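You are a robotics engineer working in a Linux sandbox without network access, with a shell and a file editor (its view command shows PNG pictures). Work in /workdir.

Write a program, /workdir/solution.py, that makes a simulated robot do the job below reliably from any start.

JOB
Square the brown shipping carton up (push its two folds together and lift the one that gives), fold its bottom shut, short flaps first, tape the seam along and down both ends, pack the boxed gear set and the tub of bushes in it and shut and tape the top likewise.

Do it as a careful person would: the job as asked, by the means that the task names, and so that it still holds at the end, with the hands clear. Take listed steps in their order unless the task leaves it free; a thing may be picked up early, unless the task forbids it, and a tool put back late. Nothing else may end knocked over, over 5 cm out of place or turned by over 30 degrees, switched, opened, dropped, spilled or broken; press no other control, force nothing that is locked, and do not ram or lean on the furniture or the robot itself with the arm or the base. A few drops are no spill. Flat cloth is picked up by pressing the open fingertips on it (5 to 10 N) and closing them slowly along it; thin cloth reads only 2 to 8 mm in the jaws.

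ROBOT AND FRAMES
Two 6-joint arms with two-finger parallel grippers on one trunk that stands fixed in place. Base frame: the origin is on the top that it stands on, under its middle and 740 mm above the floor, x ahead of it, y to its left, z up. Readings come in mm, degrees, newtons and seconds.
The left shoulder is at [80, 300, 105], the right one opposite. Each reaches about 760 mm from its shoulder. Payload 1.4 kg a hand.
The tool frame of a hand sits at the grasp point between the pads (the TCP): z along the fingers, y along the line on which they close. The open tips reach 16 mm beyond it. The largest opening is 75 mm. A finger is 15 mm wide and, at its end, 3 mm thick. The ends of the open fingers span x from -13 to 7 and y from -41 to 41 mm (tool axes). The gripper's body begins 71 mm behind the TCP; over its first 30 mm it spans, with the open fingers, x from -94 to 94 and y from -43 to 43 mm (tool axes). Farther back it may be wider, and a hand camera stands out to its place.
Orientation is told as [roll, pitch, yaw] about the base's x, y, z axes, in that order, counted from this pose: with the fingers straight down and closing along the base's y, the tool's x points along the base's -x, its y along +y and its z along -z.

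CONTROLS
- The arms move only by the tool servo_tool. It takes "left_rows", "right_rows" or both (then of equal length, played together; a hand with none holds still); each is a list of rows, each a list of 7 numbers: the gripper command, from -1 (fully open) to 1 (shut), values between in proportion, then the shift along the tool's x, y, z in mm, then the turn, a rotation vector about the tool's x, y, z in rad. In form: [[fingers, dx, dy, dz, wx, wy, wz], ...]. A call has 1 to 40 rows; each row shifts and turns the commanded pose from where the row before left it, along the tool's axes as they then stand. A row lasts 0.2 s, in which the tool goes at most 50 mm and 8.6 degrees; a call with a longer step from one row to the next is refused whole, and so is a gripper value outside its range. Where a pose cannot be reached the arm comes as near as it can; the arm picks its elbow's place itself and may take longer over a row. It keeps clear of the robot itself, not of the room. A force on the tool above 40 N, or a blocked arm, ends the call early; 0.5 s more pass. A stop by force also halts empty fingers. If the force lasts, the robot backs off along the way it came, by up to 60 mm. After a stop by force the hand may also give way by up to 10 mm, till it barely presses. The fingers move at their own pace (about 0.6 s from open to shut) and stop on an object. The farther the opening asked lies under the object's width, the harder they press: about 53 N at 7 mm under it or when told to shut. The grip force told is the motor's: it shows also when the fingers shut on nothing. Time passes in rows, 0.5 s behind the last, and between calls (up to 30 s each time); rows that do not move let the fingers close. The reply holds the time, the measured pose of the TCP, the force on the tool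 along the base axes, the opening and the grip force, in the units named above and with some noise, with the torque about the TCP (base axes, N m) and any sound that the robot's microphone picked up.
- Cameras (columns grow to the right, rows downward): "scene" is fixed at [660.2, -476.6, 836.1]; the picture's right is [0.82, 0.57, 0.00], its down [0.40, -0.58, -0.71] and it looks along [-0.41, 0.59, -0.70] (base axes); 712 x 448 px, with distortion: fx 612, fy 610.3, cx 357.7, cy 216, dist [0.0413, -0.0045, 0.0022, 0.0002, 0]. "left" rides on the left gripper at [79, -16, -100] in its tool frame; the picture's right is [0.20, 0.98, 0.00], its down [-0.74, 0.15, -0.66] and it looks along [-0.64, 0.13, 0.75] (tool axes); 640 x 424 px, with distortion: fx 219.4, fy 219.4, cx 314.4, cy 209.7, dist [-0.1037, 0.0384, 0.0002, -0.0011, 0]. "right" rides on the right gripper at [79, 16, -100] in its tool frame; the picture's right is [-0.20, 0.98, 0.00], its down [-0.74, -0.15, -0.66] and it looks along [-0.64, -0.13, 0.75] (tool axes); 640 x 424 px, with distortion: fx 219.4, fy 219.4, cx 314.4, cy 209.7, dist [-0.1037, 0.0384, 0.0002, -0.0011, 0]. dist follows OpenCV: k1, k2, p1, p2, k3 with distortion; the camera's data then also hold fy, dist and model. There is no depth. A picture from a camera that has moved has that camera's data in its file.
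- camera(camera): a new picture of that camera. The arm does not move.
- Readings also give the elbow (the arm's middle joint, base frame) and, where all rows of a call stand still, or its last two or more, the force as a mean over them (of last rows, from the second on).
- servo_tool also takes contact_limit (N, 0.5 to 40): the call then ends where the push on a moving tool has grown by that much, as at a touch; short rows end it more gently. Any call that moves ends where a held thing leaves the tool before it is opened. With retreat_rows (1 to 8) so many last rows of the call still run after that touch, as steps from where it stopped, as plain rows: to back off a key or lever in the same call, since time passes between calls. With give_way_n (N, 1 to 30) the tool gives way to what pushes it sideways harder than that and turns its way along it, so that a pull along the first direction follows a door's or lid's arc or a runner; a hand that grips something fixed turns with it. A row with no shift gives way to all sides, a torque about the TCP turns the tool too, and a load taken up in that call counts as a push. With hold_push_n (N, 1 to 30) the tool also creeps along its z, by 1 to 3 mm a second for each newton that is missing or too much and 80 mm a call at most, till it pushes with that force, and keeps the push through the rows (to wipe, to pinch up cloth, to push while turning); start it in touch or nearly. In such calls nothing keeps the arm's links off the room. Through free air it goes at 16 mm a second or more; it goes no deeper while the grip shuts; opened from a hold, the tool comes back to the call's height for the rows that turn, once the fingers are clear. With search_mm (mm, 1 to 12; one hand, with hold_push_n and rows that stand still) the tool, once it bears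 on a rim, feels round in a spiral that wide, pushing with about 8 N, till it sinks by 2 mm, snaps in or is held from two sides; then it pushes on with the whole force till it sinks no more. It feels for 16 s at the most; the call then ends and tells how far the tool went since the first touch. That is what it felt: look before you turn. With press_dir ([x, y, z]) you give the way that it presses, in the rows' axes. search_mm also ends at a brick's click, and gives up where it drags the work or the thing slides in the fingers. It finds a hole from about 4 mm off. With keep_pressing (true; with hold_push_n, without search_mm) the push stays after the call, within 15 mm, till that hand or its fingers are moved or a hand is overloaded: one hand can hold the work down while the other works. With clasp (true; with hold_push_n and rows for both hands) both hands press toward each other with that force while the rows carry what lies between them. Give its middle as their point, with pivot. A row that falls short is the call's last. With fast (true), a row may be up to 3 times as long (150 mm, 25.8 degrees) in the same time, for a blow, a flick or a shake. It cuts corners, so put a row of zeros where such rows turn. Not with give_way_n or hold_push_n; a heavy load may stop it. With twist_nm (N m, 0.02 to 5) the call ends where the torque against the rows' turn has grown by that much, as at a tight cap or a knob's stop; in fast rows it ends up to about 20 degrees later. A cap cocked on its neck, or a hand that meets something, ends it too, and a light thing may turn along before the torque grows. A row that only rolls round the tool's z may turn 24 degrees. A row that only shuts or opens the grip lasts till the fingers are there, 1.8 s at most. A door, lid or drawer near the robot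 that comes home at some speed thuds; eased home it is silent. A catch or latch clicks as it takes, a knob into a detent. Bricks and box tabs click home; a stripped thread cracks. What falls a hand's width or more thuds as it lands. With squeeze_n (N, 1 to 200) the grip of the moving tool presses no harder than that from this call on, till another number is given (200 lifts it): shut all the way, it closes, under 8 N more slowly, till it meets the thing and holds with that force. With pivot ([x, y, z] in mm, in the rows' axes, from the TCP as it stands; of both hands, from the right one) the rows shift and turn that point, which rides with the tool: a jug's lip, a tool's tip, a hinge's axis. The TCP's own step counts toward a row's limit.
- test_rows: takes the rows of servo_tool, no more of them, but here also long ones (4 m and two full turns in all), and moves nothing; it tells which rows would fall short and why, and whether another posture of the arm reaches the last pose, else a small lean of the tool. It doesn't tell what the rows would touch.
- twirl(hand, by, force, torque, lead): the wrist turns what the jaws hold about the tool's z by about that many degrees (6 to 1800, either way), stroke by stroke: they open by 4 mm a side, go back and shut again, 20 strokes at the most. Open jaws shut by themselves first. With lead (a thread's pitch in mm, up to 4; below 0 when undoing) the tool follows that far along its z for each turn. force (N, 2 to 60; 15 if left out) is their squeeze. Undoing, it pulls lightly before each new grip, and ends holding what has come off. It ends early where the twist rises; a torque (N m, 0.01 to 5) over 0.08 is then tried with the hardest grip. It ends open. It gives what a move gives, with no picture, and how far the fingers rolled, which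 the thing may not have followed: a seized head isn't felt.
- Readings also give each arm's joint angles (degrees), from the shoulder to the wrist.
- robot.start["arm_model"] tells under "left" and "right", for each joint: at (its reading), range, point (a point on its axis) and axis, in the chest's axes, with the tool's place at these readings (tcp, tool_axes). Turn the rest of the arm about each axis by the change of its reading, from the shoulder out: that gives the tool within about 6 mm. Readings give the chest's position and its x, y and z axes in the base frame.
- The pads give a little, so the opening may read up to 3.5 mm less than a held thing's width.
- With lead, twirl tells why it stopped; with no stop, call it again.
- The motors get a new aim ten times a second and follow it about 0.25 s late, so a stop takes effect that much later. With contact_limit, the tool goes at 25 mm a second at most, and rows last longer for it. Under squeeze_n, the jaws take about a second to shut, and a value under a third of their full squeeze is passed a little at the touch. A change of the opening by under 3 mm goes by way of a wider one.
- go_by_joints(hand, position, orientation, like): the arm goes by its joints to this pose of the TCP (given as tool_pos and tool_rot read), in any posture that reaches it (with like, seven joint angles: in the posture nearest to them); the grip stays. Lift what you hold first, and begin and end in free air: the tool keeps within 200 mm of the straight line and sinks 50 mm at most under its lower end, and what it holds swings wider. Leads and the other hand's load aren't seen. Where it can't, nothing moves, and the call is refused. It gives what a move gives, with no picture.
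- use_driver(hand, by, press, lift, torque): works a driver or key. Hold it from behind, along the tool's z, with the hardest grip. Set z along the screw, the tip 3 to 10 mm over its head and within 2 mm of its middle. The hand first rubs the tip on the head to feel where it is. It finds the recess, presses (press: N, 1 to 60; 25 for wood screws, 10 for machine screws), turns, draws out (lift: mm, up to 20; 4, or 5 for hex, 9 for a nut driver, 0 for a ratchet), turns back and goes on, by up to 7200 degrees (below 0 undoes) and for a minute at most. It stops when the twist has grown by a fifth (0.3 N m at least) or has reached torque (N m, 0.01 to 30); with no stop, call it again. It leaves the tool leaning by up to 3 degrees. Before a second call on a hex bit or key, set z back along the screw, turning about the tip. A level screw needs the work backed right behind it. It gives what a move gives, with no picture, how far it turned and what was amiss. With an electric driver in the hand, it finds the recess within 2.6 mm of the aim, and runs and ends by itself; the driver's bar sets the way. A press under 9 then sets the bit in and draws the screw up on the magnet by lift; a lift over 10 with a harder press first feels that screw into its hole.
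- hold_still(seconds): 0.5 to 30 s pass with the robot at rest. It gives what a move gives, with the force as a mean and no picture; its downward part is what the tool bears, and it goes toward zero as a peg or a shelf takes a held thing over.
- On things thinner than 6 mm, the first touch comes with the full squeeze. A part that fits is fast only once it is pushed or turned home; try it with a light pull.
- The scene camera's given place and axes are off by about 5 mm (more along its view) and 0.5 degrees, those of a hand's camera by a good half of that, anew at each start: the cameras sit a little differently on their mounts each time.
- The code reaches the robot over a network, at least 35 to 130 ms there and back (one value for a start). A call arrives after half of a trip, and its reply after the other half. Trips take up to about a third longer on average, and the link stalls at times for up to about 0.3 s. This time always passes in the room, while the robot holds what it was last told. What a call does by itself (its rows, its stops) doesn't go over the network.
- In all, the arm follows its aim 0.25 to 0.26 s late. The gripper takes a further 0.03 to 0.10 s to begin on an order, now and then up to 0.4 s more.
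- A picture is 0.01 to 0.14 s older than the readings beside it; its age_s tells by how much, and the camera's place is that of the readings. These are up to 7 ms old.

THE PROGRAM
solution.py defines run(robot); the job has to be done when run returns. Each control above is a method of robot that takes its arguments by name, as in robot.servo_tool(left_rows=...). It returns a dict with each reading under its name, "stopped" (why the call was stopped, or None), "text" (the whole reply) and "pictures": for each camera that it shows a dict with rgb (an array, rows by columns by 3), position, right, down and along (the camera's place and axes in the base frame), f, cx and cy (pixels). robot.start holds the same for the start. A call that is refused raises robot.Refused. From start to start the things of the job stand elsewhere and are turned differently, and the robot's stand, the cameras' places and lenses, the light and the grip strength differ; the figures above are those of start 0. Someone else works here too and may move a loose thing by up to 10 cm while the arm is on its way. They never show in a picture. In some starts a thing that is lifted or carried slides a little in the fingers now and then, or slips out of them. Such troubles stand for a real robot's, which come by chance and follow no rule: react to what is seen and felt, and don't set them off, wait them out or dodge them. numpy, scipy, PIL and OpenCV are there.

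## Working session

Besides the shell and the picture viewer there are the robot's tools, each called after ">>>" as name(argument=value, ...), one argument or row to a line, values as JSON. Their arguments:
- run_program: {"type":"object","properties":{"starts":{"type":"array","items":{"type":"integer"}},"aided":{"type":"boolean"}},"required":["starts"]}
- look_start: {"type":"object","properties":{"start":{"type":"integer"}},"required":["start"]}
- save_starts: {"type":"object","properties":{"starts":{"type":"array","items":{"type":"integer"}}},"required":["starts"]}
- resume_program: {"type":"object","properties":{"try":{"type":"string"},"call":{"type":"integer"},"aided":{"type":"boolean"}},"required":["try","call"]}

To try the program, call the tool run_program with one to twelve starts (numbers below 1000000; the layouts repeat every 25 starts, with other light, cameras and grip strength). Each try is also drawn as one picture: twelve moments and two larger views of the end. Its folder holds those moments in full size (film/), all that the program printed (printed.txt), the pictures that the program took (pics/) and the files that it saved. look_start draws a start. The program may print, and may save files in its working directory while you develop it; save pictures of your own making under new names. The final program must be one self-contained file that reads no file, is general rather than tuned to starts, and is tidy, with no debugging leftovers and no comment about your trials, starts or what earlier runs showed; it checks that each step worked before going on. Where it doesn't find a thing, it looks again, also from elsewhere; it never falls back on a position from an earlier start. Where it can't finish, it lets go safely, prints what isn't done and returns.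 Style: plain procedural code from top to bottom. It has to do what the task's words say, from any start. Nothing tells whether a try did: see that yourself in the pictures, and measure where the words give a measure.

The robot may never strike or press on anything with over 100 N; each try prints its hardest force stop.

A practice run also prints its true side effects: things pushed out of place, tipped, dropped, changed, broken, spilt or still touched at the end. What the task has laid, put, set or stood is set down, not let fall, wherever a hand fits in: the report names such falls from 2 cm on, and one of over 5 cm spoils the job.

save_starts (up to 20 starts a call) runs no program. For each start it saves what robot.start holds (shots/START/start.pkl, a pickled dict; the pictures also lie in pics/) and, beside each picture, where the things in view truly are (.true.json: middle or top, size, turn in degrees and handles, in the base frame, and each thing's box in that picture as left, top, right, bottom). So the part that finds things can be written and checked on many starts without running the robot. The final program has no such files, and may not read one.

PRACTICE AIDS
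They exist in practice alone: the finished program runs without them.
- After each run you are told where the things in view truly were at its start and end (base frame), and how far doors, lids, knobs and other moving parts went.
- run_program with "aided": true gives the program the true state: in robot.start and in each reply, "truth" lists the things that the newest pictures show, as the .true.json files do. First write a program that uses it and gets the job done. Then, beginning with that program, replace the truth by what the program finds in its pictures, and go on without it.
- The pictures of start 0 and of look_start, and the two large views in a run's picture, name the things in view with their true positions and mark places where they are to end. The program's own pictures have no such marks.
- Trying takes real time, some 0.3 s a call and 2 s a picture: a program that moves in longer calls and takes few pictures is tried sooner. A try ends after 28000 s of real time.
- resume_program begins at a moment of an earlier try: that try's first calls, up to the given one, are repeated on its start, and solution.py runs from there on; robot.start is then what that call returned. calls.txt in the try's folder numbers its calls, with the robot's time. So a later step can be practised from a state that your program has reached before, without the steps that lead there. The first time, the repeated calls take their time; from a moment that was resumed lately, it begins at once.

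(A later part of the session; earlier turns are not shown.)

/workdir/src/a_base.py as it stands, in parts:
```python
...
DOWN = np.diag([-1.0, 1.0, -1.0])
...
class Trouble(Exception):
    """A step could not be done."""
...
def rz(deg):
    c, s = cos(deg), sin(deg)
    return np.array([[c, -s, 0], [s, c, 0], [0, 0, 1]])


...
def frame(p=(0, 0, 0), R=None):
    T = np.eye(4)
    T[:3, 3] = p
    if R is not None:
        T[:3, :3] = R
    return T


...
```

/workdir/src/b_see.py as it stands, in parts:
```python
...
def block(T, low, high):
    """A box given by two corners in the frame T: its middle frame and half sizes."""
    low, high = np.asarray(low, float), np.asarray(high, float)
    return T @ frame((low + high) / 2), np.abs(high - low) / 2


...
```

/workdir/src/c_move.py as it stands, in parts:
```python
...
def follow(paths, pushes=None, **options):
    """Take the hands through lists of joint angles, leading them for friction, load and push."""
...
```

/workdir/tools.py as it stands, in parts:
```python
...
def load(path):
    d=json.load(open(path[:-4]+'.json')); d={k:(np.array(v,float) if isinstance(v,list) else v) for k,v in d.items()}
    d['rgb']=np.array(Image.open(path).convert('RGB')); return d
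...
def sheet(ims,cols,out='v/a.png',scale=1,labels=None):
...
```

View /workdir/v/a.png

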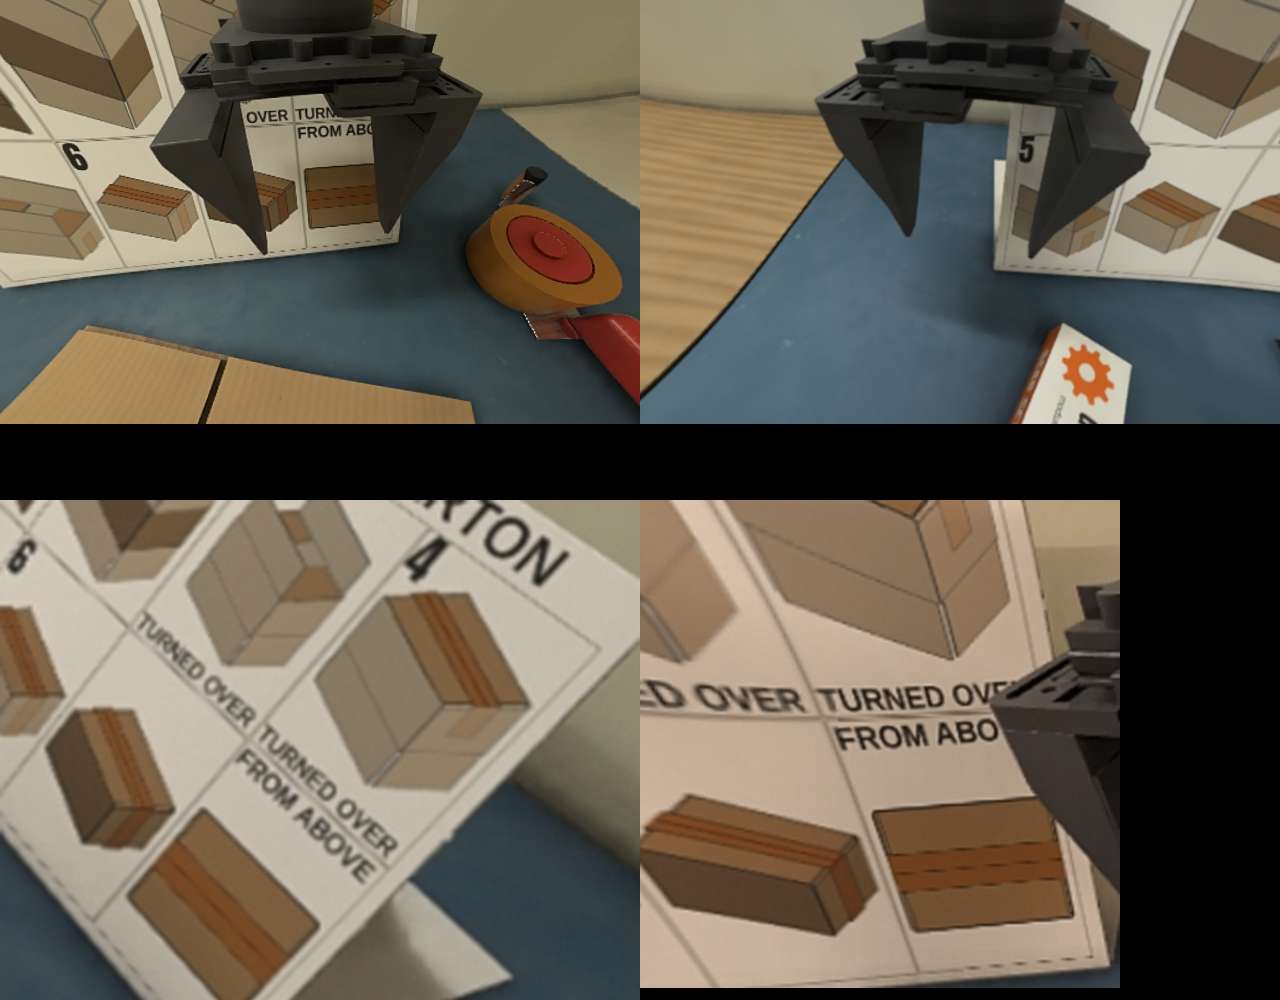

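```bash
cd /workdir && ls && ls runs && wc -l src/*.py e.py && cat src/a_base.py src/b_see.py
```

```text
b.sh
e.py
o.sh
p.py
pics
runs
shots
solution.py
src
start0
t1.py
t2.py
t3.py
t4.py
tools.py
v
003_start9
004_start9
005_start9
006_start9
007_start9
008_start9
009_start9
  160 src/a_base.py
   93 src/b_see.py
  202 src/c_move.py
  111 src/d_plan.py
   40 src/x_dev.py
   33 e.py
  639 total
import cv2
import numpy as np
from scipy.optimize import least_squares
from scipy.spatial.transform import Rotation

HANDS = ("left", "right")
SIDE = {"left": 1.0, "right": -1.0}
OTHER = {"left": "right", "right": "left"}
EX, EY, EZ = np.eye(3)
DOWN = np.diag([-1.0, 1.0, -1.0])

S = {}  # the robot, its last readings and all that is known of the room


class Trouble(Exception):
    """A step could not be done."""


# ---------------------------------------------------------------- frames

def unit(v):
    v = np.asarray(v, float)
    return v / np.linalg.norm(v, axis=-1, keepdims=True)


def wrap(deg):
    return (deg + 180.0) % 360.0 - 180.0


def sin(deg):
    return np.sin(np.radians(deg))


def cos(deg):
    return np.cos(np.radians(deg))


def atan2(y, x):
    return np.degrees(np.arctan2(y, x))


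def rx(deg):
    c, s = cos(deg), sin(deg)
    return np.array([[1, 0, 0], [0, c, -s], [0, s, c]])


def ry(deg):
    c, s = cos(deg), sin(deg)
    return np.array([[c, 0, s], [0, 1, 0], [-s, 0, c]])


def rz(deg):
    c, s = cos(deg), sin(deg)
    return np.array([[c, -s, 0], [s, c, 0], [0, 0, 1]])


def turn(vector):
    """Rotation matrix of a rotation vector in radians."""
    return cv2.Rodrigues(np.asarray(vector, float))[0]


def turn_vector(R):
    return Rotation.from_matrix(R).as_rotvec()


def frame(p=(0, 0, 0), R=None):
    T = np.eye(4)
    T[:3, 3] = p
    if R is not None:
        T[:3, :3] = R
    return T


def inv(T):
    return frame(-T[:3, :3].T @ T[:3, 3], T[:3, :3].T)


def at(T, points):
    """Points given in the frame T, told in its parent frame."""
    return np.asarray(points, float) @ T[:3, :3].T + T[:3, 3]


def between(A, B, t):
    R = A[:3, :3] @ turn(t * turn_vector(A[:3, :3].T @ B[:3, :3]))
    return frame(A[:3, 3] + t * (B[:3, 3] - A[:3, 3]), R)


def apart(A, B):
    """Distance (mm) and angle (degrees) between two poses."""
    c = (np.trace(A[:3, :3].T @ B[:3, :3]) - 1) / 2
    return np.linalg.norm(A[:3, 3] - B[:3, 3]), np.degrees(np.arccos(np.clip(c, -1, 1)))


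def pointing(z, x):
    """Tool axes with the fingers along z and the camera's side toward x."""
    z = unit(z)
    y = unit(np.cross(z, x))
    return np.column_stack([np.cross(y, z), y, z])


# ---------------------------------------------------------------- kinematics

UPPER, FORE, FORE_BEND, WRIST = 264.0, 252.2, 13.76, 74.0
TCP = np.array([44.0, 0.0, 166.3])
Q_MIN = np.array([-148.0, -88.0, 2.0, -88.0, -88.0, -118.0])
Q_MAX = np.array([148.0, 118.0, 175.0, 88.0, 88.0, 118.0])


def foot(hand):
    return np.array([60.0, 300.0 * SIDE[hand], 105.0])


def chain(hand, q):
    """Tool pose, and a point and the axis of each joint."""
    R1 = rz(q[0])
    shoulder = foot(hand) + 20.0 * R1[:, 0]
    elbow = shoulder + UPPER * (R1 @ ry(q[1]))[:, 2]
    fore = elbow + FORE * (R1 @ ry(q[1] + q[2] - FORE_BEND))[:, 2]
    R4 = R1 @ ry(q[1] + q[2] + q[3])
    wrist = fore + WRIST * R4[:, 2]
    R = R4 @ rx(-q[4]) @ rz(q[5])
    points = np.array([foot(hand), shoulder, elbow, fore, wrist, wrist])
    axes = np.array([EZ, R1[:, 1], R1[:, 1], R1[:, 1], -R4[:, 0], R[:, 2]])
    return frame(wrist + R @ TCP, R), points, axes


def fk(hand, q):
    return chain(hand, q)[0]


def ik(hand, T):
    """Joint angles for a tool pose, and how many degrees the tightest joint has to spare."""
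    R = T[:3, :3]
    w = T[:3, 3] - R @ TCP - foot(hand)
    q1 = atan2(w[1], w[0])
    L = rz(-q1) @ R
    q5 = np.degrees(np.arcsin(np.clip(L[1, 2], -1, 1)))
    pitch = (atan2(L[0, 2], L[2, 2]) + 40.0) % 360.0 - 40.0
    M = rx(q5) @ ry(-pitch) @ L
    r = np.hypot(w[0], w[1]) - 20.0 - WRIST * sin(pitch)
    z = w[2] - WRIST * cos(pitch)
    c = (r * r + z * z - UPPER ** 2 - FORE ** 2) / (2 * UPPER * FORE)
    bend = np.degrees(np.arccos(np.clip(c, -1, 1)))
    q2 = atan2(r, z) - atan2(FORE * sin(bend), UPPER + FORE * cos(bend))
    q3 = bend + FORE_BEND
    q = np.array([q1, q2, q3, pitch - q2 - q3, q5, atan2(M[1, 0], M[0, 0])])
    spare = min((q - Q_MIN).min(), (Q_MAX - q).min(), bend - 10.0 - 100.0 * max(c - 1, 0))
    return q, spare


def joints(hand):
    a = S["now"][hand + "_joint angles"]
    s = SIDE[hand]
    return np.array([-s * a[0], a[1], a[3], a[4], s * (a[5] - 90.0), -s * a[6]])


def read_pose(hand):
    R = Rotation.from_euler("xyz", S["now"][hand + "_tool_rot"], degrees=True).as_matrix()
    return frame(S["now"][hand + "_tool_pos"], R @ DOWN)


# ---------------------------------------------------------------- shapes

FINGER_BALLS = np.array([[0, 1.5, 12, 4], [-3, 3, 0, 7], [-2, 6, -15, 9], [-16, 5, -13, 8], [-2, 10, -32, 12],
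                         [-24, 9, -30, 11], [-2, 13, -50, 14], [-26, 13, -50, 14], [-50, 13, -54, 13],
                         [-76, 13, -62, 13]])
PALM_BALLS = np.array([[-22, 22, -82, 24], [-22, -22, -82, 24], [-66, 22, -84, 26], [-66, -22, -84, 26],
                       [-44, 0, -112, 32], [-44, 0, -150, 31], [-44, 0, -180, 31], [-82, 0, -112, 20],
                       [10, -7, -115, 9], [35, -10, -115, 9], [58, -13, -112, 9], [82, -16, -108, 19]], float)


def hand_balls(hand, T, opening):
    """Balls (x, y, z, radius) that cover a hand, fingers first."""
    finger = FINGER_BALLS + [0, opening / 2, 0, 0]
    both = np.stack([finger, finger * [1, -1, 1, 1]], 1).reshape(-1, 4)
    balls = np.vstack([both, PALM_BALLS * [1, SIDE[hand], 1, 1]])
    return np.column_stack([at(T, balls[:, :3]), balls[:, 3]])


def arm_balls(hand, q, opening):
    """Balls that cover an arm, hand first."""
    T, p, a = chain(hand, q)
    back = rz(q[0]) @ ry(q[1] + q[2]) @ (-60.0 * EX)
    balls = [[*(p[4] + 62 * a[4]), 36], [*(p[3] + 25 * a[4] + 0.3 * (p[4] - p[3])), 36], [*p[3], 42]]
    balls += [[*(p[3] + t * (p[2] + back - p[3])), 35] for t in (0.2, 0.4, 0.6, 0.8)]
    balls += [[*(p[2] + 0.2 * back), 50]]
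    balls += [[*(p[2] + t * (p[1] - p[2])), 38] for t in (0.2, 0.4, 0.6, 0.8)]
    return np.vstack([hand_balls(hand, T, opening), balls, [[*p[1], 45], [*(p[0] - 60 * EZ), 42]]])


def block(T, low, high):
    """A box given by two corners in the frame T: its middle frame and half sizes."""
    low, high = np.asarray(low, float), np.asarray(high, float)
    return T @ frame((low + high) / 2), np.abs(high - low) / 2


def first_hit(origin, rays, blocks):
    """How far each ray goes till it meets one of the boxes, and which one."""
    best, which = np.full(len(rays), np.inf), np.full(len(rays), -1)
    for k, (T, half) in enumerate(blocks):
        o = T[:3, :3].T @ (origin - T[:3, 3])
        d = rays @ T[:3, :3] + 1e-12
        a, b = (-half - o) / d, (half - o) / d
        near, far = np.minimum(a, b).max(1), np.maximum(a, b).min(1)
        hit = (near < far) & (near > 0) & (near < best)
        best[hit], which[hit] = near[hit], k
    return best, which


def behind_balls(origin, points, balls, margin):
    d = points - origin
    reach = np.linalg.norm(d, axis=1)
    c = balls[:, :3] - origin
    along = (d / reach[:, None]) @ c.T
    off = (c * c).sum(1) - along ** 2
    size = balls[:, 3] + np.minimum(margin, 0.03 * np.linalg.norm(c, axis=1))
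    return ((off < size ** 2) & (along > 0) & (along < reach[:, None] + balls[:, 3])).any(1)


# ---------------------------------------------------------------- cameras

def camera_frame(picture):
    R = np.column_stack([picture["right"], picture["down"], picture["along"]])
    u, _, vt = np.linalg.svd(R)
    return frame(picture["position"], u @ vt)


def project(view, points, T=None):
    """Pixels of points; those outside the lens's field land far outside the picture."""
    X = at(inv(view["T"] if T is None else T), points)
    z = np.maximum(X[..., 2], 1e-3)
    x, y = X[..., 0] / z, X[..., 1] / z
    k1, k2, p1, p2, k3 = view["dist"]
    r2 = np.minimum(x * x + y * y, 4.5)
    s = 1 + r2 * (k1 + r2 * (k2 + r2 * k3))
    x, y = np.clip(x, -9, 9), np.clip(y, -9, 9)
    u = view["f"] * (x * s + 2 * p1 * x * y + p2 * (r2 + 2 * x * x)) + view["cx"]
    v = view["fy"] * (y * s + p1 * (r2 + 2 * y * y) + 2 * p2 * x * y) + view["cy"]
    return np.stack([u, v], -1)


def in_picture(view, uv, margin=2):
    h, w = view["rgb"].shape[:2]
    return (uv[..., 0] > margin) & (uv[..., 0] < w - 1 - margin) & (uv[..., 1] > margin) & (uv[..., 1] < h - 1 - margin)


def sample(image, uv):
    """Values of an image at pixels given in an array of any shape."""
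    flat = np.asarray(uv, np.float32).reshape(-1, 2)
    grid = np.resize(flat, (len(flat) // 1000 + 1, 1000, 2))
    out = cv2.remap(image, grid, None, cv2.INTER_LINEAR, borderMode=cv2.BORDER_REPLICATE)
    return out.reshape(-1, *image.shape[2:])[:len(flat)].reshape(*np.shape(uv)[:-1], *image.shape[2:])
```

```bash
cd /workdir && cat src/c_move.py src/d_plan.py
```

```text
# ---------------------------------------------------------------- where the arms truly are

STIFFNESS = np.radians([80.0, 80.0, 80.0, 10.0, 10.0, 10.0])  # N m a degree
DRAG = np.array([0.33, 0.7, 1.05, 0.9, 0.9, 0.65])  # degrees by which a moving joint trails
MID_POSTURE = np.array([0.0, 0.0, 100.0, 70.0, 0.0, 0.0])


def nudge(x):
    """A small change of pose from three shifts (mm) and three turns (degrees)."""
    return frame(x[:3], turn(np.radians(x[3:6])))


def joint_torques(hand, q, force, point=(0, 0, 0), torque=(0, 0, 0)):
    """Torques in the joints from a force (base axes) at a point of the tool."""
    T, p, a = chain(hand, q)
    return ((np.cross(at(T, point) - p, force) / 1000.0 + torque) * a).sum(1)


def weight_torques(hand, q):
    T, p, a = chain(hand, q)
    middles = np.array([p[0], (p[1] + p[2]) / 2, (p[2] + p[3]) / 2, (p[3] + p[4]) / 2 + 40 * a[4], p[4],
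                        at(T, [-40, 0, -95])])
    weights = np.triu(np.tile([0.0, 11.8, 9.8, 4.4, 3.4, 6.9], (6, 1)))
    lever = weights @ middles - weights.sum(1)[:, None] * p
    return (lever[:, 0] * a[:, 1] - lever[:, 1] * a[:, 0]) / 1000.0


def error_terms(hand, q, trailing=np.zeros(6)):
    """What the joints' errors grow with: nothing, load, play, the last move's way, and the angle."""
    g = weight_torques(hand, q)
    return np.array([np.ones(6), g, np.tanh(g / 0.03), np.tanh(3 * trailing),
                     sin(q - MID_POSTURE), cos(q - MID_POSTURE) - 1])


def stand(hand, errors):
    return frame(foot(hand)) @ nudge(errors[6]) @ frame(-foot(hand))


def true_fk(hand, q, terms=None, errors=None):
    errors = S["errors"][hand] if errors is None else errors
    terms = error_terms(hand, q) if terms is None else terms
    return stand(hand, errors) @ fk(hand, q + (terms * errors[:6]).sum(0))


def true_ik(hand, T):
    errors = S["errors"][hand]
    q, spare = ik(hand, inv(stand(hand, errors)) @ T)
    q = q - (error_terms(hand, q) * errors[:6]).sum(0)
    return q, min(spare + 6.0, (q - Q_MIN).min(), (Q_MAX - q).min())


def tool(hand):
    q = joints(hand)
    return true_fk(hand, q, error_terms(hand, q, S["told"][hand] - q))


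def aim(hand):
    return true_fk(hand, S["aim"][hand])


def opening(hand):
    return S["now"][hand + "_opening"]


# ---------------------------------------------------------------- moving

def take_over(hand):
    """Go on from the pose that is read, which the robot holds after a stop."""
    S["cmd"][hand] = read_pose(hand)
    S["told"][hand] = joints(hand)
    S["aim"][hand] = joints(hand)
    S["trim"][hand] = np.zeros(6)
    S["way"][hand] = np.zeros(6)
    S["push"][hand] = np.zeros(6)


def lead(hand, q, push):
    """Degrees by which the command must lead q to bear the load and to give the push."""
    weight, middle = S["load"][hand]
    torques = joint_torques(hand, q, weight * EZ, middle) + joint_torques(hand, q, push[:3], S["tip"][hand], push[3:])
    return torques / STIFFNESS


def send(told, **options):
    """Command lists of joint angles for one hand or both; False if the robot stopped short."""
    count = max(len(qs) for qs in told.values())
    last = {h: S["told"][h] for h in told}
    pose = {h: S["cmd"][h] for h in told}
    steps = []
    for k in range(count):
        goal = {h: np.clip(qs[min(k, len(qs) - 1)], Q_MIN + 0.6, Q_MAX - 0.6) for h, qs in told.items()}
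        parts = 1
        while True:
            qs = [{h: last[h] + (goal[h] - last[h]) * (i + 1) / parts for h in told} for i in range(parts)]
            poses = [{h: fk(h, q[h]) for h in told} for q in qs]
            far, angle = np.max([apart(a[h], b[h]) for a, b in zip([pose] + poses, poses) for h in told], axis=0)
            if far < 48 and angle < 8.3:
                break
            parts += 1
        steps += zip(qs, poses)
        last, pose = goal, poses[-1]
    for k in range(0, len(steps), 40):
        rows = {h + "_rows": [] for h in told}
        for q, T in steps[k:k + 40]:
            for h in told:
                D = inv(S["cmd"][h]) @ T[h]
                rows[h + "_rows"].append([1 - S["jaws"][h] / 37.5, *D[:3, 3].tolist(), *turn_vector(D[:3, :3]).tolist()])
                S["cmd"][h], S["told"][h] = T[h], q[h]
        S["now"] = S["robot"].servo_tool(**rows, **options)
        if S["now"]["stopped"] or "out of reach" in S["now"]["text"]:
            print("The robot stopped short:", S["now"]["stopped"] or [l for l in S["now"]["text"].split("\n") if "out of reach" in l])
            for h in told:
                take_over(h)
            return False
    return True


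def follow(paths, pushes=None, **options):
    """Take the hands through lists of joint angles, leading them for friction, load and push."""
    told = {}
    for h, path in paths.items():
        wanted = np.asarray((pushes or {}).get(h, S["push"][h]), float)
        wanted = np.pad(wanted, [(0, 0)] * (wanted.ndim - 1) + [(0, 6 - wanted.shape[-1])])
        if wanted.ndim == 1:
            wanted = np.linspace(S["push"][h], wanted, len(path) + 1)[1:]
        told[h] = []
        for q, push in zip(path, wanted):
            S["way"][h] = np.clip(S["way"][h] + (q - S["aim"][h]) / 0.3, -1, 1)
            S["aim"][h], S["push"][h] = q, push
            told[h].append(q + DRAG * S["way"][h] + S["trim"][h] + lead(h, q, push))
    return send(told, **options)


def through(paths, pushes=None, **options):
    """Take the hands through lists of tool poses."""
    solved = {h: [true_ik(h, T) for T in path] for h, path in paths.items()}
    if min(spare for path in solved.values() for _, spare in path) < -4:
        raise Trouble("a pose is out of reach")
    return follow({h: [q for q, _ in path] for h, path in solved.items()}, pushes, **options)


def straight(goals, step=25.0, pushes=None, least=1, **options):
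    """Move the tools in straight lines, by so many mm a row."""
    start = {h: aim(h) for h in goals}
    far, angle = np.max([apart(start[h], T) for h, T in goals.items()], axis=0)
    n = int(max(least, np.ceil(far / step), np.ceil(angle / min(7.0, step / 2))))
    return through({h: [between(start[h], T, (i + 1) / n) for i in range(n)] for h, T in goals.items()},
                   pushes, **options)


def settle(*hands, within=1.5, tries=3):
    """Trim the commands till free hands rest where they are aimed."""
    for _ in range(tries):
        off = [h for h in hands if apart(fk(h, joints(h)) @ frame(S["tip"][h]), fk(h, S["aim"][h]) @ frame(S["tip"][h]))[0] > within]
        if not off:
            return
        for h in off:
            miss = S["aim"][h] - joints(h)
            way = np.where(np.abs(miss) > 0.12, np.sign(miss), S["way"][h])
            S["trim"][h] += np.clip(miss, -3, 3) * np.where(way * S["way"][h] > 0.9, 0.9, 0.3)
            S["way"][h] = way
        follow({h: [S["aim"][h]] for h in off})


def jaws(widths, **options):
    """Open or shut the fingers to these widths."""
    S["jaws"].update(widths)
    return send({h: [S["told"][h]] * 2 for h in widths}, **options)


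def felt_torques(hand):
    """Torques in the joints from what the hand pushes on, beyond its load and the friction."""
    q = joints(hand)
    return (S["told"][hand] - q - lead(hand, q, np.zeros(6)) - DRAG * S["way"][hand]) * STIFFNESS


def felt_push(hand):
    """The force with which the hand's working point pushes."""
    q = joints(hand)
    J = np.column_stack([joint_torques(hand, q, e, S["tip"][hand]) for e in np.eye(3)])
    doubt = DRAG * STIFFNESS
    A = J / doubt[:, None]
    return np.linalg.solve(A.T @ A + 0.01 * np.eye(3), A.T @ (felt_torques(hand) / doubt))


def begin(robot):
    S.update(robot=robot, now=robot.start)
    for name in ("cmd", "told", "aim", "trim", "way", "push", "jaws", "load", "tip", "errors", "held", "things"):
        S[name] = {}
    for h in HANDS:
        take_over(h)
        S["jaws"][h], S["load"][h], S["tip"][h] = 75.0, (0.0, np.zeros(3)), np.zeros(3)
        S["errors"][h], S["held"][h] = np.zeros((8, 6)), np.zeros((0, 4))


def anchor(hand):
    """Make the robot's commanded pose a known one."""
    T = S["cmd"][hand]
    angles = Rotation.from_matrix(T[:3, :3] @ DOWN).as_euler("xyz", degrees=True)
    S["now"] = S["robot"].go_by_joints(hand=hand, position=T[:3, 3].tolist(), orientation=angles.tolist())


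# ---------------------------------------------------------------- keeping clear

POLE = [block(np.eye(4), [-24, -24, 0], [24, 24, 900]), block(np.eye(4), [-45, -45, 0], [45, 45, 105])]
HAND_BALLS = 2 * len(FINGER_BALLS) + len(PALM_BALLS)
RANDOM = np.random.default_rng(0)


def ball_gap(a, b):
    return (np.linalg.norm(a[:, None, :3] - b[None, :, :3], axis=2) - a[:, None, 3] - b[None, :, 3]).min()


def block_gaps(balls, blocks):
    """For each ball, its distance from the nearest of the boxes."""
    T, half = np.array([b[0] for b in blocks]), np.array([b[1] for b in blocks])
    d = np.abs((balls[None, :, :3] - T[:, None, :3, 3]) @ T[:, :3, :3]) - half[:, None]
    return (np.linalg.norm(np.maximum(d, 0), axis=2) + np.minimum(d.max(2), 0)).min(0) - balls[:, 3]


def body(hand, q, width=None):
    """Balls where an arm truly is, and those of what it holds."""
    errors = S["errors"][hand]
    q, base = q + errors[0], stand(hand, errors)
    balls = arm_balls(hand, q, max(S["jaws"][hand], opening(hand)) if width is None else width)
    balls[:, :3] = at(base, balls[:, :3])
    held = S["held"][hand].copy()
    if len(held):
        held[:, :3] = at(base @ fk(hand, q), held[:, :3])
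    return balls, held


def room(hand, ignore=(), other=None, width=None):
    """A function that tells how many mm an arm at given joint angles keeps from everything."""
    blocks = POLE + [b for name, thing in S["things"].items() if name not in ignore for b in thing]
    mate = np.vstack(body(OTHER[hand], S["aim"][OTHER[hand]] if other is None else other))
    skip = 8 if "table" in ignore else 0

    def gap(q):
        balls, held = body(hand, q, width)
        outer = np.vstack([balls[:HAND_BALLS + 2], held])
        moving = np.vstack([balls[:-3], held])
        low = balls[skip:-3] if skip else moving
        return min(block_gaps(moving, blocks).min(), (low[:, 2] - low[:, 3]).min(), ball_gap(outer, balls[-7:]),
                   ball_gap(np.vstack([balls[HAND_BALLS - 2:HAND_BALLS], held]), balls[-11:-7]),
                   1e3 if "arm" in ignore else ball_gap(moving, mate))

    return gap


def route(hand, start, goal, gap, margin):
    """Joint angles to pass on a free way from start to goal."""
    ends = [(q, gap(q)) for q in (start, goal)]

    def free(a, b):
        t, span = 0.0, np.abs(b - a) @ [8.0, 8.0, 8.0, 5.0, 4.0, 3.0] + 1e-6
        while t < 1:
            q = a + t * (b - a)
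            need = min([margin] + [g - 3 + 0.5 * np.abs(q - end).max() for end, g in ends])
            spare = gap(q) - need
            if spare < 0 or np.abs(ik(hand, fk(hand, q))[0] - q).max() > 1:
                return False
            t += max(spare, 15.0) / span
        return True

    if free(start, goal):
        return [start, goal]
    low = np.array([min(start[0], goal[0]) - 35, -55, 50, -60, -65, -112])
    high = np.array([max(start[0], goal[0]) + 35, 45, 155, 84, 65, 112])
    trees = [[(start, -1)], [(goal, -1)]]
    for k in range(1500):
        tree, facing = trees[k % 2], trees[1 - k % 2]
        target = np.clip(RANDOM.uniform(low, high), Q_MIN + 4, Q_MAX - 4)
        i = int(np.argmin([np.linalg.norm(q - target) for q, _ in tree]))
        new = tree[i][0] + (target - tree[i][0]) * min(1.0, RANDOM.uniform(10, 50) / np.linalg.norm(target - tree[i][0]))
        if not free(new, tree[i][0]):
            continue
        tree.append((new, i))
        j = int(np.argmin([np.linalg.norm(q - new) for q, _ in facing]))
        if free(new, facing[j][0]):
            halves = []
            for nodes, n in ((tree, len(tree) - 1), (facing, j)):
                halves.append([])
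                while n >= 0:
                    halves[-1].append(nodes[n][0])
                    n = nodes[n][1]
            way = halves[k % 2][::-1] + halves[1 - k % 2]
            for _ in range(25):
                a, b = np.sort(RANDOM.uniform(0, len(way) - 1, 2))
                qa, qb = (way[int(t)] + t % 1 * (way[int(t) + 1] - way[int(t)]) for t in (a, b))
                if int(a) < int(b) and free(qa, qb):
                    way = way[:int(a) + 1] + [qa, qb] + way[int(b) + 1:]
            return way
    raise Trouble("the %s arm finds no free way" % hand)


def travel(hand, goal, ignore=(), margin=22.0, pace=1.0):
    """Take a hand through free air to a pose or to joint angles."""
    if np.ndim(goal) == 2:
        goal, spare = true_ik(hand, goal)
        if spare < -3:
            raise Trouble("a pose is out of the %s arm's reach" % hand)
    way = route(hand, S["aim"][hand], goal, room(hand, ignore), margin)
    fine = np.vstack([np.linspace(a, b, int(np.abs(b - a).max() / 3) + 2) for a, b in zip(way, way[1:])])
    poses = [fk(hand, q) for q in fine]
    costs = np.array([apart(a, b) for a, b in zip(poses, poses[1:])]) / [36.0, 7.0]
    rows = np.r_[0, np.cumsum(np.maximum(costs.max(1), np.abs(np.diff(fine, axis=0)).max(1) / 7.0) + 1e-9)] / pace
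    steps = np.r_[0.45, np.ones(int(rows[-1])), 0.45, 0.15]
    marks = np.cumsum(steps) / steps.sum() * rows[-1]
    S["trim"][hand], S["push"][hand] = np.zeros(6), np.zeros(6)
    return follow({hand: np.column_stack([np.interp(marks, rows, column) for column in fine.T])})
```

```bash
cd /workdir && cat src/x_dev.py e.py tools.py p.py b.sh o.sh
```

```text
import pickle, time, copy, sys, traceback
np.set_printoptions(suppress=True,linewidth=220,precision=1)
LOG=[]; OUT=open('out.txt','w')
def say(*a): print(*a,file=OUT); OUT.flush()
class Counted:
    def __init__(s,robot,n=0): s.r=robot; s.n=n; s.start=robot.start; s.Refused=robot.Refused; s.truth=robot.start.get('truth')
    def __getattr__(s,name):
        def f(**k):
            r=getattr(s.r,name)(**k); s.n+=1; s.truth=r.get('truth',s.truth); return r
        return f
def mark(name):
    pickle.dump((S['robot'].n,{k:v for k,v in S.items() if k not in('robot',)}),open(f'state_{name}.pkl','wb')); say('MARK',name,'call',S['robot'].n,'t',S['now']['t'])
def restore(robot,path):
    n,st=pickle.load(open(path,'rb')); S.update(st); S['robot']=Counted(robot,n)
def snap(*cams,tag=''):
    for c in cams:
        r=S['robot'].camera(camera=c); p=dict(r['pictures'][c])
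        LOG.append(dict(cam=c,tag=tag,pic=p,now={k:v for k,v in S['now'].items() if k not in('pictures','text','truth')},truth=r.get('truth'),told=dict(S['told'])))
    return p
def dump(): pickle.dump(LOG,open('log.pkl','wb'))
def truth(): return {t['name'].replace('brown shipping carton','c'):t for t in S['robot'].truth}
def tell(tag=''):
    T=truth(); s=''
    for n in sorted(T):
        t=T[n]
        if 'now' in t: s+=' '+''.join(w[0] for w in n.split()[1:])+'=%d'%t['now']
        elif n in('c','red tape gun'): s+=f" {n[:3]}{[int(x) for x in t['centre']]} y{t.get('yaw')} t{t.get('tilt')}"
    say('   T',tag,s)
def show(h,tag=''):
    n=S['now']; tip=frame(S['tip'][h]); A=aim(h)@tip; T=tool(h)@tip
    extra=[l for l in n['text'].split('\n') if not l.startswith(('t:','left_','right_','chest','left joints','right joints'))]
    say(tag,S['robot'].n,n['t'],h[0],'aim',A[:3,3].round(0),'d',(T-A)[:3,3].round(1),'q',joints(h).round(0),'dq',(joints(h)-S['aim'][h]).round(1),'push',felt_push(h).round(1),'F',n[h+'_ft_force'],n[h+'_opening'],extra or '')
def cal9():
    for h in HANDS:
        z=np.load(f'/workdir/v/cal9_{h}.npy').reshape(8,6); S['errors'][h]=z[[0,2,3,4,5,6,7,1]]
def run(robot):
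    try: trial(robot)
    except Exception: say(traceback.format_exc())
    dump()
TIP=np.array([0,0,15.])
def tip(p,R): return frame(p,R)@frame(-TIP)
def trial(robot):
    begin(Counted(robot)); cal9()
    for h in HANDS: anchor(h)
    h='right'
    for name,to in (('tub of bushes',frame([-20,-170,18],rz(120)@DOWN)),('boxed gear set',frame([-110,-270,18],rz(178)@DOWN))):
        T=None
        for k in range(2):
            t=truth()[name]; T=frame(t['centre'],rz(88 if 'gear' in name else 70)@DOWN)
            travel(h,frame([0,0,60])@T); snap(h)
        settle(h); straight({h:T},12); jaws({h:0},squeeze_n=25); show(h)
        straight({h:frame([0,0,60])@T}); show(h); say(felt_torques(h)*1000)
        travel(h,frame([0,0,60])@to); straight({h:to},10); show(h); jaws({h:75},squeeze_n=200); straight({h:frame([0,0,60])@to})
    jaws({'left':0,'right':0})
    for h in HANDS: S['tip'][h]=TIP
    R={'left':rx(-15)@DOWN,'right':rx(15)@DOWN}
    travel('left',tip([215,415,40],R['left'])); travel('right',tip([215,15,40],R['right']))
    straight({'left':tip([215,415,3],R['left']),'right':tip([215,15,3],R['right'])},10); settle(*HANDS); show('left'); show('right')
    straight({'left':tip([215,398,3],R['left']),'right':tip([215,32,3],R['right'])},5,{'left':[0,-2,0],'right':[0,2,0]}); show('left'); show('right'); tell()
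    straight({'left':tip([230,258,3],R['left']),'right':tip([230,-108,3],R['right'])},10); show('left'); show('right'); snap('scene'); tell()
    straight({'left':tip([230,275,6],R['left']),'right':tip([230,-125,6],R['right'])},5,{'left':[0,0,0],'right':[0,0,0]}); tell()
    R={'left':rx(-50)@DOWN,'right':rx(55)@DOWN}
    straight({'left':tip([230,275,6],R['left']),'right':tip([230,-125,6],R['right'])}); settle(*HANDS); show('left'); show('right'); snap('scene')
    mark('flat')
    c=truth()['c']['centre']; x,y=c[0],c[1]
    straight({'left':tip([x,y+253,4],R['left']),'right':tip([x,y-107,4],R['right'])},5,{'left':[0,-3,0],'right':[0,3,-1]}); show('left'); show('right'); tell()
    a0=2
    for a in (10,25,45,70,90,105):
        A=np.arange(a0,a+.1,2.5)[1:]; a0=a
        through({'left':[tip([x,y+105+145*cos(b)+4*sin(b),2+145*sin(b)-4*cos(b)],R['left']) for b in A]},{'left':[0,-3*cos(min(a*1.5,90)),0]}); show('left',a); show('right'); snap('scene'); tell()
    straight({'left':frame([0,130,20])@aim('left')},10); snap('scene'); tell()
    S['robot'].hold_still(seconds=5); tell()
import numpy as np, json, cv2, glob, pickle, os
from PIL import Image, ImageDraw
def load(path):
    d=json.load(open(path[:-4]+'.json')); d={k:(np.array(v,float) if isinstance(v,list) else v) for k,v in d.items()}
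    d['rgb']=np.array(Image.open(path).convert('RGB')); return d
def proj(p,X):
    X=np.asarray(X,float)-p['position']
    z=X@p['along']; x=X@p['right']/z; y=X@p['down']/z
    k1,k2,p1,p2,k3=p['dist']; r2=x*x+y*y; s=1+k1*r2+k2*r2*r2+k3*r2**3
    u=p['f']*(x*s+2*p1*x*y+p2*(r2+2*x*x))+p['cx']; v=p['fy']*(y*s+p1*(r2+2*y*y)+2*p2*x*y)+p['cy']
    return np.stack([np.where(z>1,u,-1e4),v],-1)
def ortho(p,o,ex,ey,w,h,s):
    a,b=np.meshgrid(np.arange(w)/s,np.arange(h)/s)
    X=np.array(o)+a[...,None]*np.array(ex)+b[...,None]*np.array(ey)
    uv=proj(p,X).astype(np.float32)
    return cv2.remap(p['rgb'],uv[...,0],uv[...,1],cv2.INTER_CUBIC)
def sheet(ims,cols,out='v/a.png',scale=1,labels=None):
    ims=[Image.open(i).convert('RGB') if isinstance(i,str) else (Image.fromarray(i) if isinstance(i,np.ndarray) else i) for i in ims]
    ims=[i.resize((int(i.width*scale),int(i.height*scale)),Image.LANCZOS) for i in ims]
    w=max(i.width for i in ims); h=max(i.height for i in ims)
    W=Image.new('RGB',(w*min(cols,len(ims)),h*((len(ims)+cols-1)//cols)))
    d=ImageDraw.Draw(W)
    for k,i in enumerate(ims):
        W.paste(i,(w*(k%cols),h*(k//cols)))
        if labels: d.text((w*(k%cols)+3,h*(k//cols)+2),str(labels[k]),fill=(255,255,0))
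    W.save(out)
from tools import *
import sys
d=sorted(glob.glob('runs/*'))[-1]; L=pickle.load(open(d+'/log.pkl','rb'))
cols=int(sys.argv[1]); sc=float(sys.argv[2]); I=eval(sys.argv[3]) if len(sys.argv)>3 else range(len(L))
sheet([L[i]['pic']['rgb'] for i in I],cols,scale=sc,labels=[f"{i} {L[i].get('tag','')}" for i in I])
cat src/[a-w]_*.py src/x_dev.py e.py > solution.py
d=$(ls -d runs/* | tail -1); echo $d; cat $d/out.txt
```

```bash
cd /workdir && ls shots/9 shots/9/pics runs/009_start9 && cat shots/9/pics/000_scene.true.json | python3 -c "
import json,sys
d=json.load(sys.stdin)
for t in (d if isinstance(d,list) else d.get('things',d)): print(t)
" && python3 -c "
from tools import *
sheet(['shots/9/pics/000_scene.png','shots/0/pics/000_scene.png','shots/4/pics/000_scene.png','shots/17/pics/000_scene.png'],2)
"
```

```text
runs/009_start9:
calls.txt
film
film.png
log.pkl
out.txt
pics
printed.txt
solution.py

shots/9:
pics
start.pkl

shots/9/pics:
000_left.json
000_left.png
000_left.true.json
000_right.json
000_right.png
000_right.true.json
000_scene.json
000_scene.png
000_scene.true.json
{'name': 'brown shipping carton', 'centre': [215.0, 140.0, 2.0], 'size': [210.0, 96.0, 4.0], 'yaw': 90.0, 'tilt': 0, 'foot_top_z': [0.0, 4.0], 'box': [287, 233, 376, 299]}
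{'name': 'boxed gear set', 'centre': [346.0, -104.0, 18.0], 'size': [104.0, 54.0, 36.0], 'yaw': 88.0, 'tilt': 0, 'foot_top_z': [0.0, 36.0], 'box': [316, 343, 374, 402]}
{'name': 'brown shipping carton inside', 'top': [257.0, 140.0, 79.0], 'size': [198.0, 138.0], 'yaw': 90.0}
{'name': 'tub of bushes', 'centre': [132.0, -51.0, 19.0], 'size': [55.0, 55.0, 38.0], 'yaw': 80.0, 'tilt': 0, 'foot_top_z': [0.0, 38.0], 'box': [223, 282, 258, 321]}
{'name': 'brown shipping carton back bottom flap', 'centre': [301.0, 290.0, 11.0], 'handles': [[331.0, 324.0, 11.0]], 'moves': 'turns', 'axis': [0.0, 1.0, 0.0], 'pivot': [263.0, 290.0, 11.0], 'now': 0.0, 'shut_open': [90.0, 0.0], 'box': [375, 163, 454, 247]}
{'name': 'blue plug', 'centre': [325.0, -444.0, 7.0], 'size': [15.0, 13.0, 37.0], 'yaw': -90.0, 'tilt': 90, 'foot_top_z': [0.0, 13.0]}
{'name': 'brown shipping carton back wall', 'centre': [215.0, 290.0, 11.0], 'moves': 'turns', 'axis': [1.0, 0.0, 0.0], 'pivot': [215.0, 395.0, 9.0], 'now': 178.0, 'shut_open': [90.0, 0.0], 'box': [328, 148, 420, 234]}
{'name': 'brown shipping carton front bottom flap', 'centre': [301.0, 140.0, 2.0], 'handles': [[331.0, 106.0, 2.0]], 'moves': 'turns', 'axis': [0.0, -1.0, 0.0], 'pivot': [263.0, 140.0, 2.0], 'now': 0.0, 'shut_open': [90.0, 0.0], 'box': [337, 229, 425, 314]}
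{'name': 'brown shipping carton left bottom flap', 'centre': [297.0, 110.0, 8.0], 'handles': [[327.0, 134.0, 9.0]], 'moves': 'turns', 'axis': [0.0, 1.0, 0.03], 'pivot': [259.0, 110.0, 8.0], 'now': 0.0, 'shut_open': [90.0, 0.0], 'box': [335, 234, 410, 312]}
{'name': 'blue plug', 'centre': [325.0, -496.0, 7.0], 'size': [15.0, 13.0, 37.0], 'yaw': -90.0, 'tilt': 90, 'foot_top_z': [0.0, 13.0]}
{'name': 'brown shipping carton left wall', 'centre': [215.0, 110.0, 8.0], 'moves': 'turns', 'axis': [1.0, 0.0, 0.0], 'pivot': [215.0, 185.0, 9.0], 'now': 2.0, 'shut_open': [90.0, 0.0], 'box': [289, 217, 373, 296]}
{'name': 'brown shipping carton back top flap', 'centre': [129.0, 290.0, 11.0], 'handles': [[99.0, 290.0, 11.0]], 'moves': 'turns', 'axis': [0.0, -1.0, 0.0], 'pivot': [167.0, 290.0, 11.0], 'now': 0.0, 'shut_open': [90.0, 0.0], 'box': [294, 138, 375, 215]}
{'name': 'blue motor lead', 'centre': [201.0, -470.0, 3.0], 'corners': [[299.0, -496.0, 7.0], [299.0, -444.0, 7.0], [122.0, -452.0, 2.0], [119.0, -490.0, 2.0]], 'top_z': 7.0}
{'name': 'brown shipping carton front top flap', 'centre': [129.0, 140.0, 2.0], 'handles': [[99.0, 140.0, 2.0]], 'moves': 'turns', 'axis': [0.0, 1.0, 0.0], 'pivot': [167.0, 140.0, 2.0], 'now': 0.0, 'shut_open': [90.0, 0.0], 'box': [252, 204, 329, 276]}
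{'name': 'brown shipping carton left top flap', 'centre': [133.0, 110.0, 8.0], 'handles': [[103.0, 110.0, 8.0]], 'moves': 'turns', 'axis': [0.0, -1.0, -0.03], 'pivot': [171.0, 110.0, 8.0], 'now': 0.0, 'shut_open': [90.0, 0.0], 'box': [253, 204, 329, 276]}
{'name': 'red tape gun', 'centre': [186.0, 541.0, 29.0], 'size': [307.0, 125.0, 58.0], 'yaw': -170.0, 'tilt': 0, 'foot_top_z': [0.0, 58.0], 'handles': [[275.0, 574.0, 29.0]], 'box': [353, 71, 486, 129]}
```

View /workdir/v/a.png

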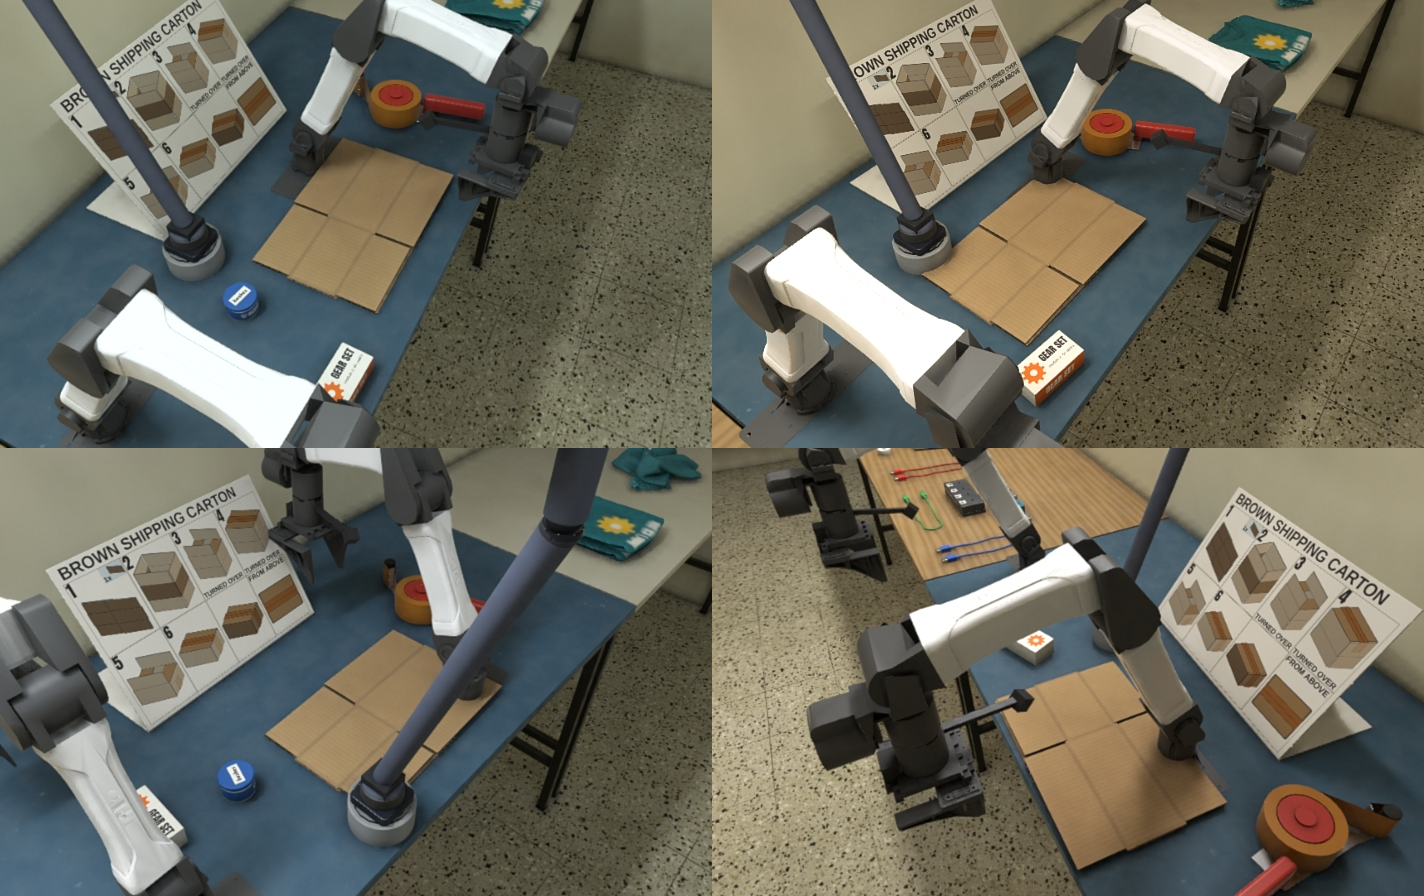

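```bash
cd /workdir && python3 - <<'E'
import re
s=open('src/d_plan.py').read()
s=s.replace("POLE = [block(np.eye(4), [-24, -24, 0], [24, 24, 900]), block(np.eye(4), [-45, -45, 0], [45, 45, 105])]","POLE = [block(np.eye(4), [-26, -26, 0], [26, 26, 900]), block(np.eye(4), [-45, -45, 0], [45, 45, 105]),\n        block(np.eye(4), [-70, -70, 400], [70, 70, 1200])]")
s=s.replace("    return follow({hand: np.column_stack([np.interp(marks, rows, column) for column in fine.T])})","    if not follow({hand: np.column_stack([np.interp(marks, rows, column) for column in fine.T])}):\n        raise Trouble(\"the %s arm was stopped on its way\" % hand)")
open('src/d_plan.py','w').write(s)
s=open('e.py').read()
s=s.replace("frame([-20,-170,18],rz(120)@DOWN)","frame([250,-330,18],rz(70)@DOWN)").replace("frame([-110,-270,18],rz(178)@DOWN)","frame([350,-310,18],rz(88)@DOWN)")
open('e.py','w').write(s)
E
sh b.sh
```

```text
(no output)
```

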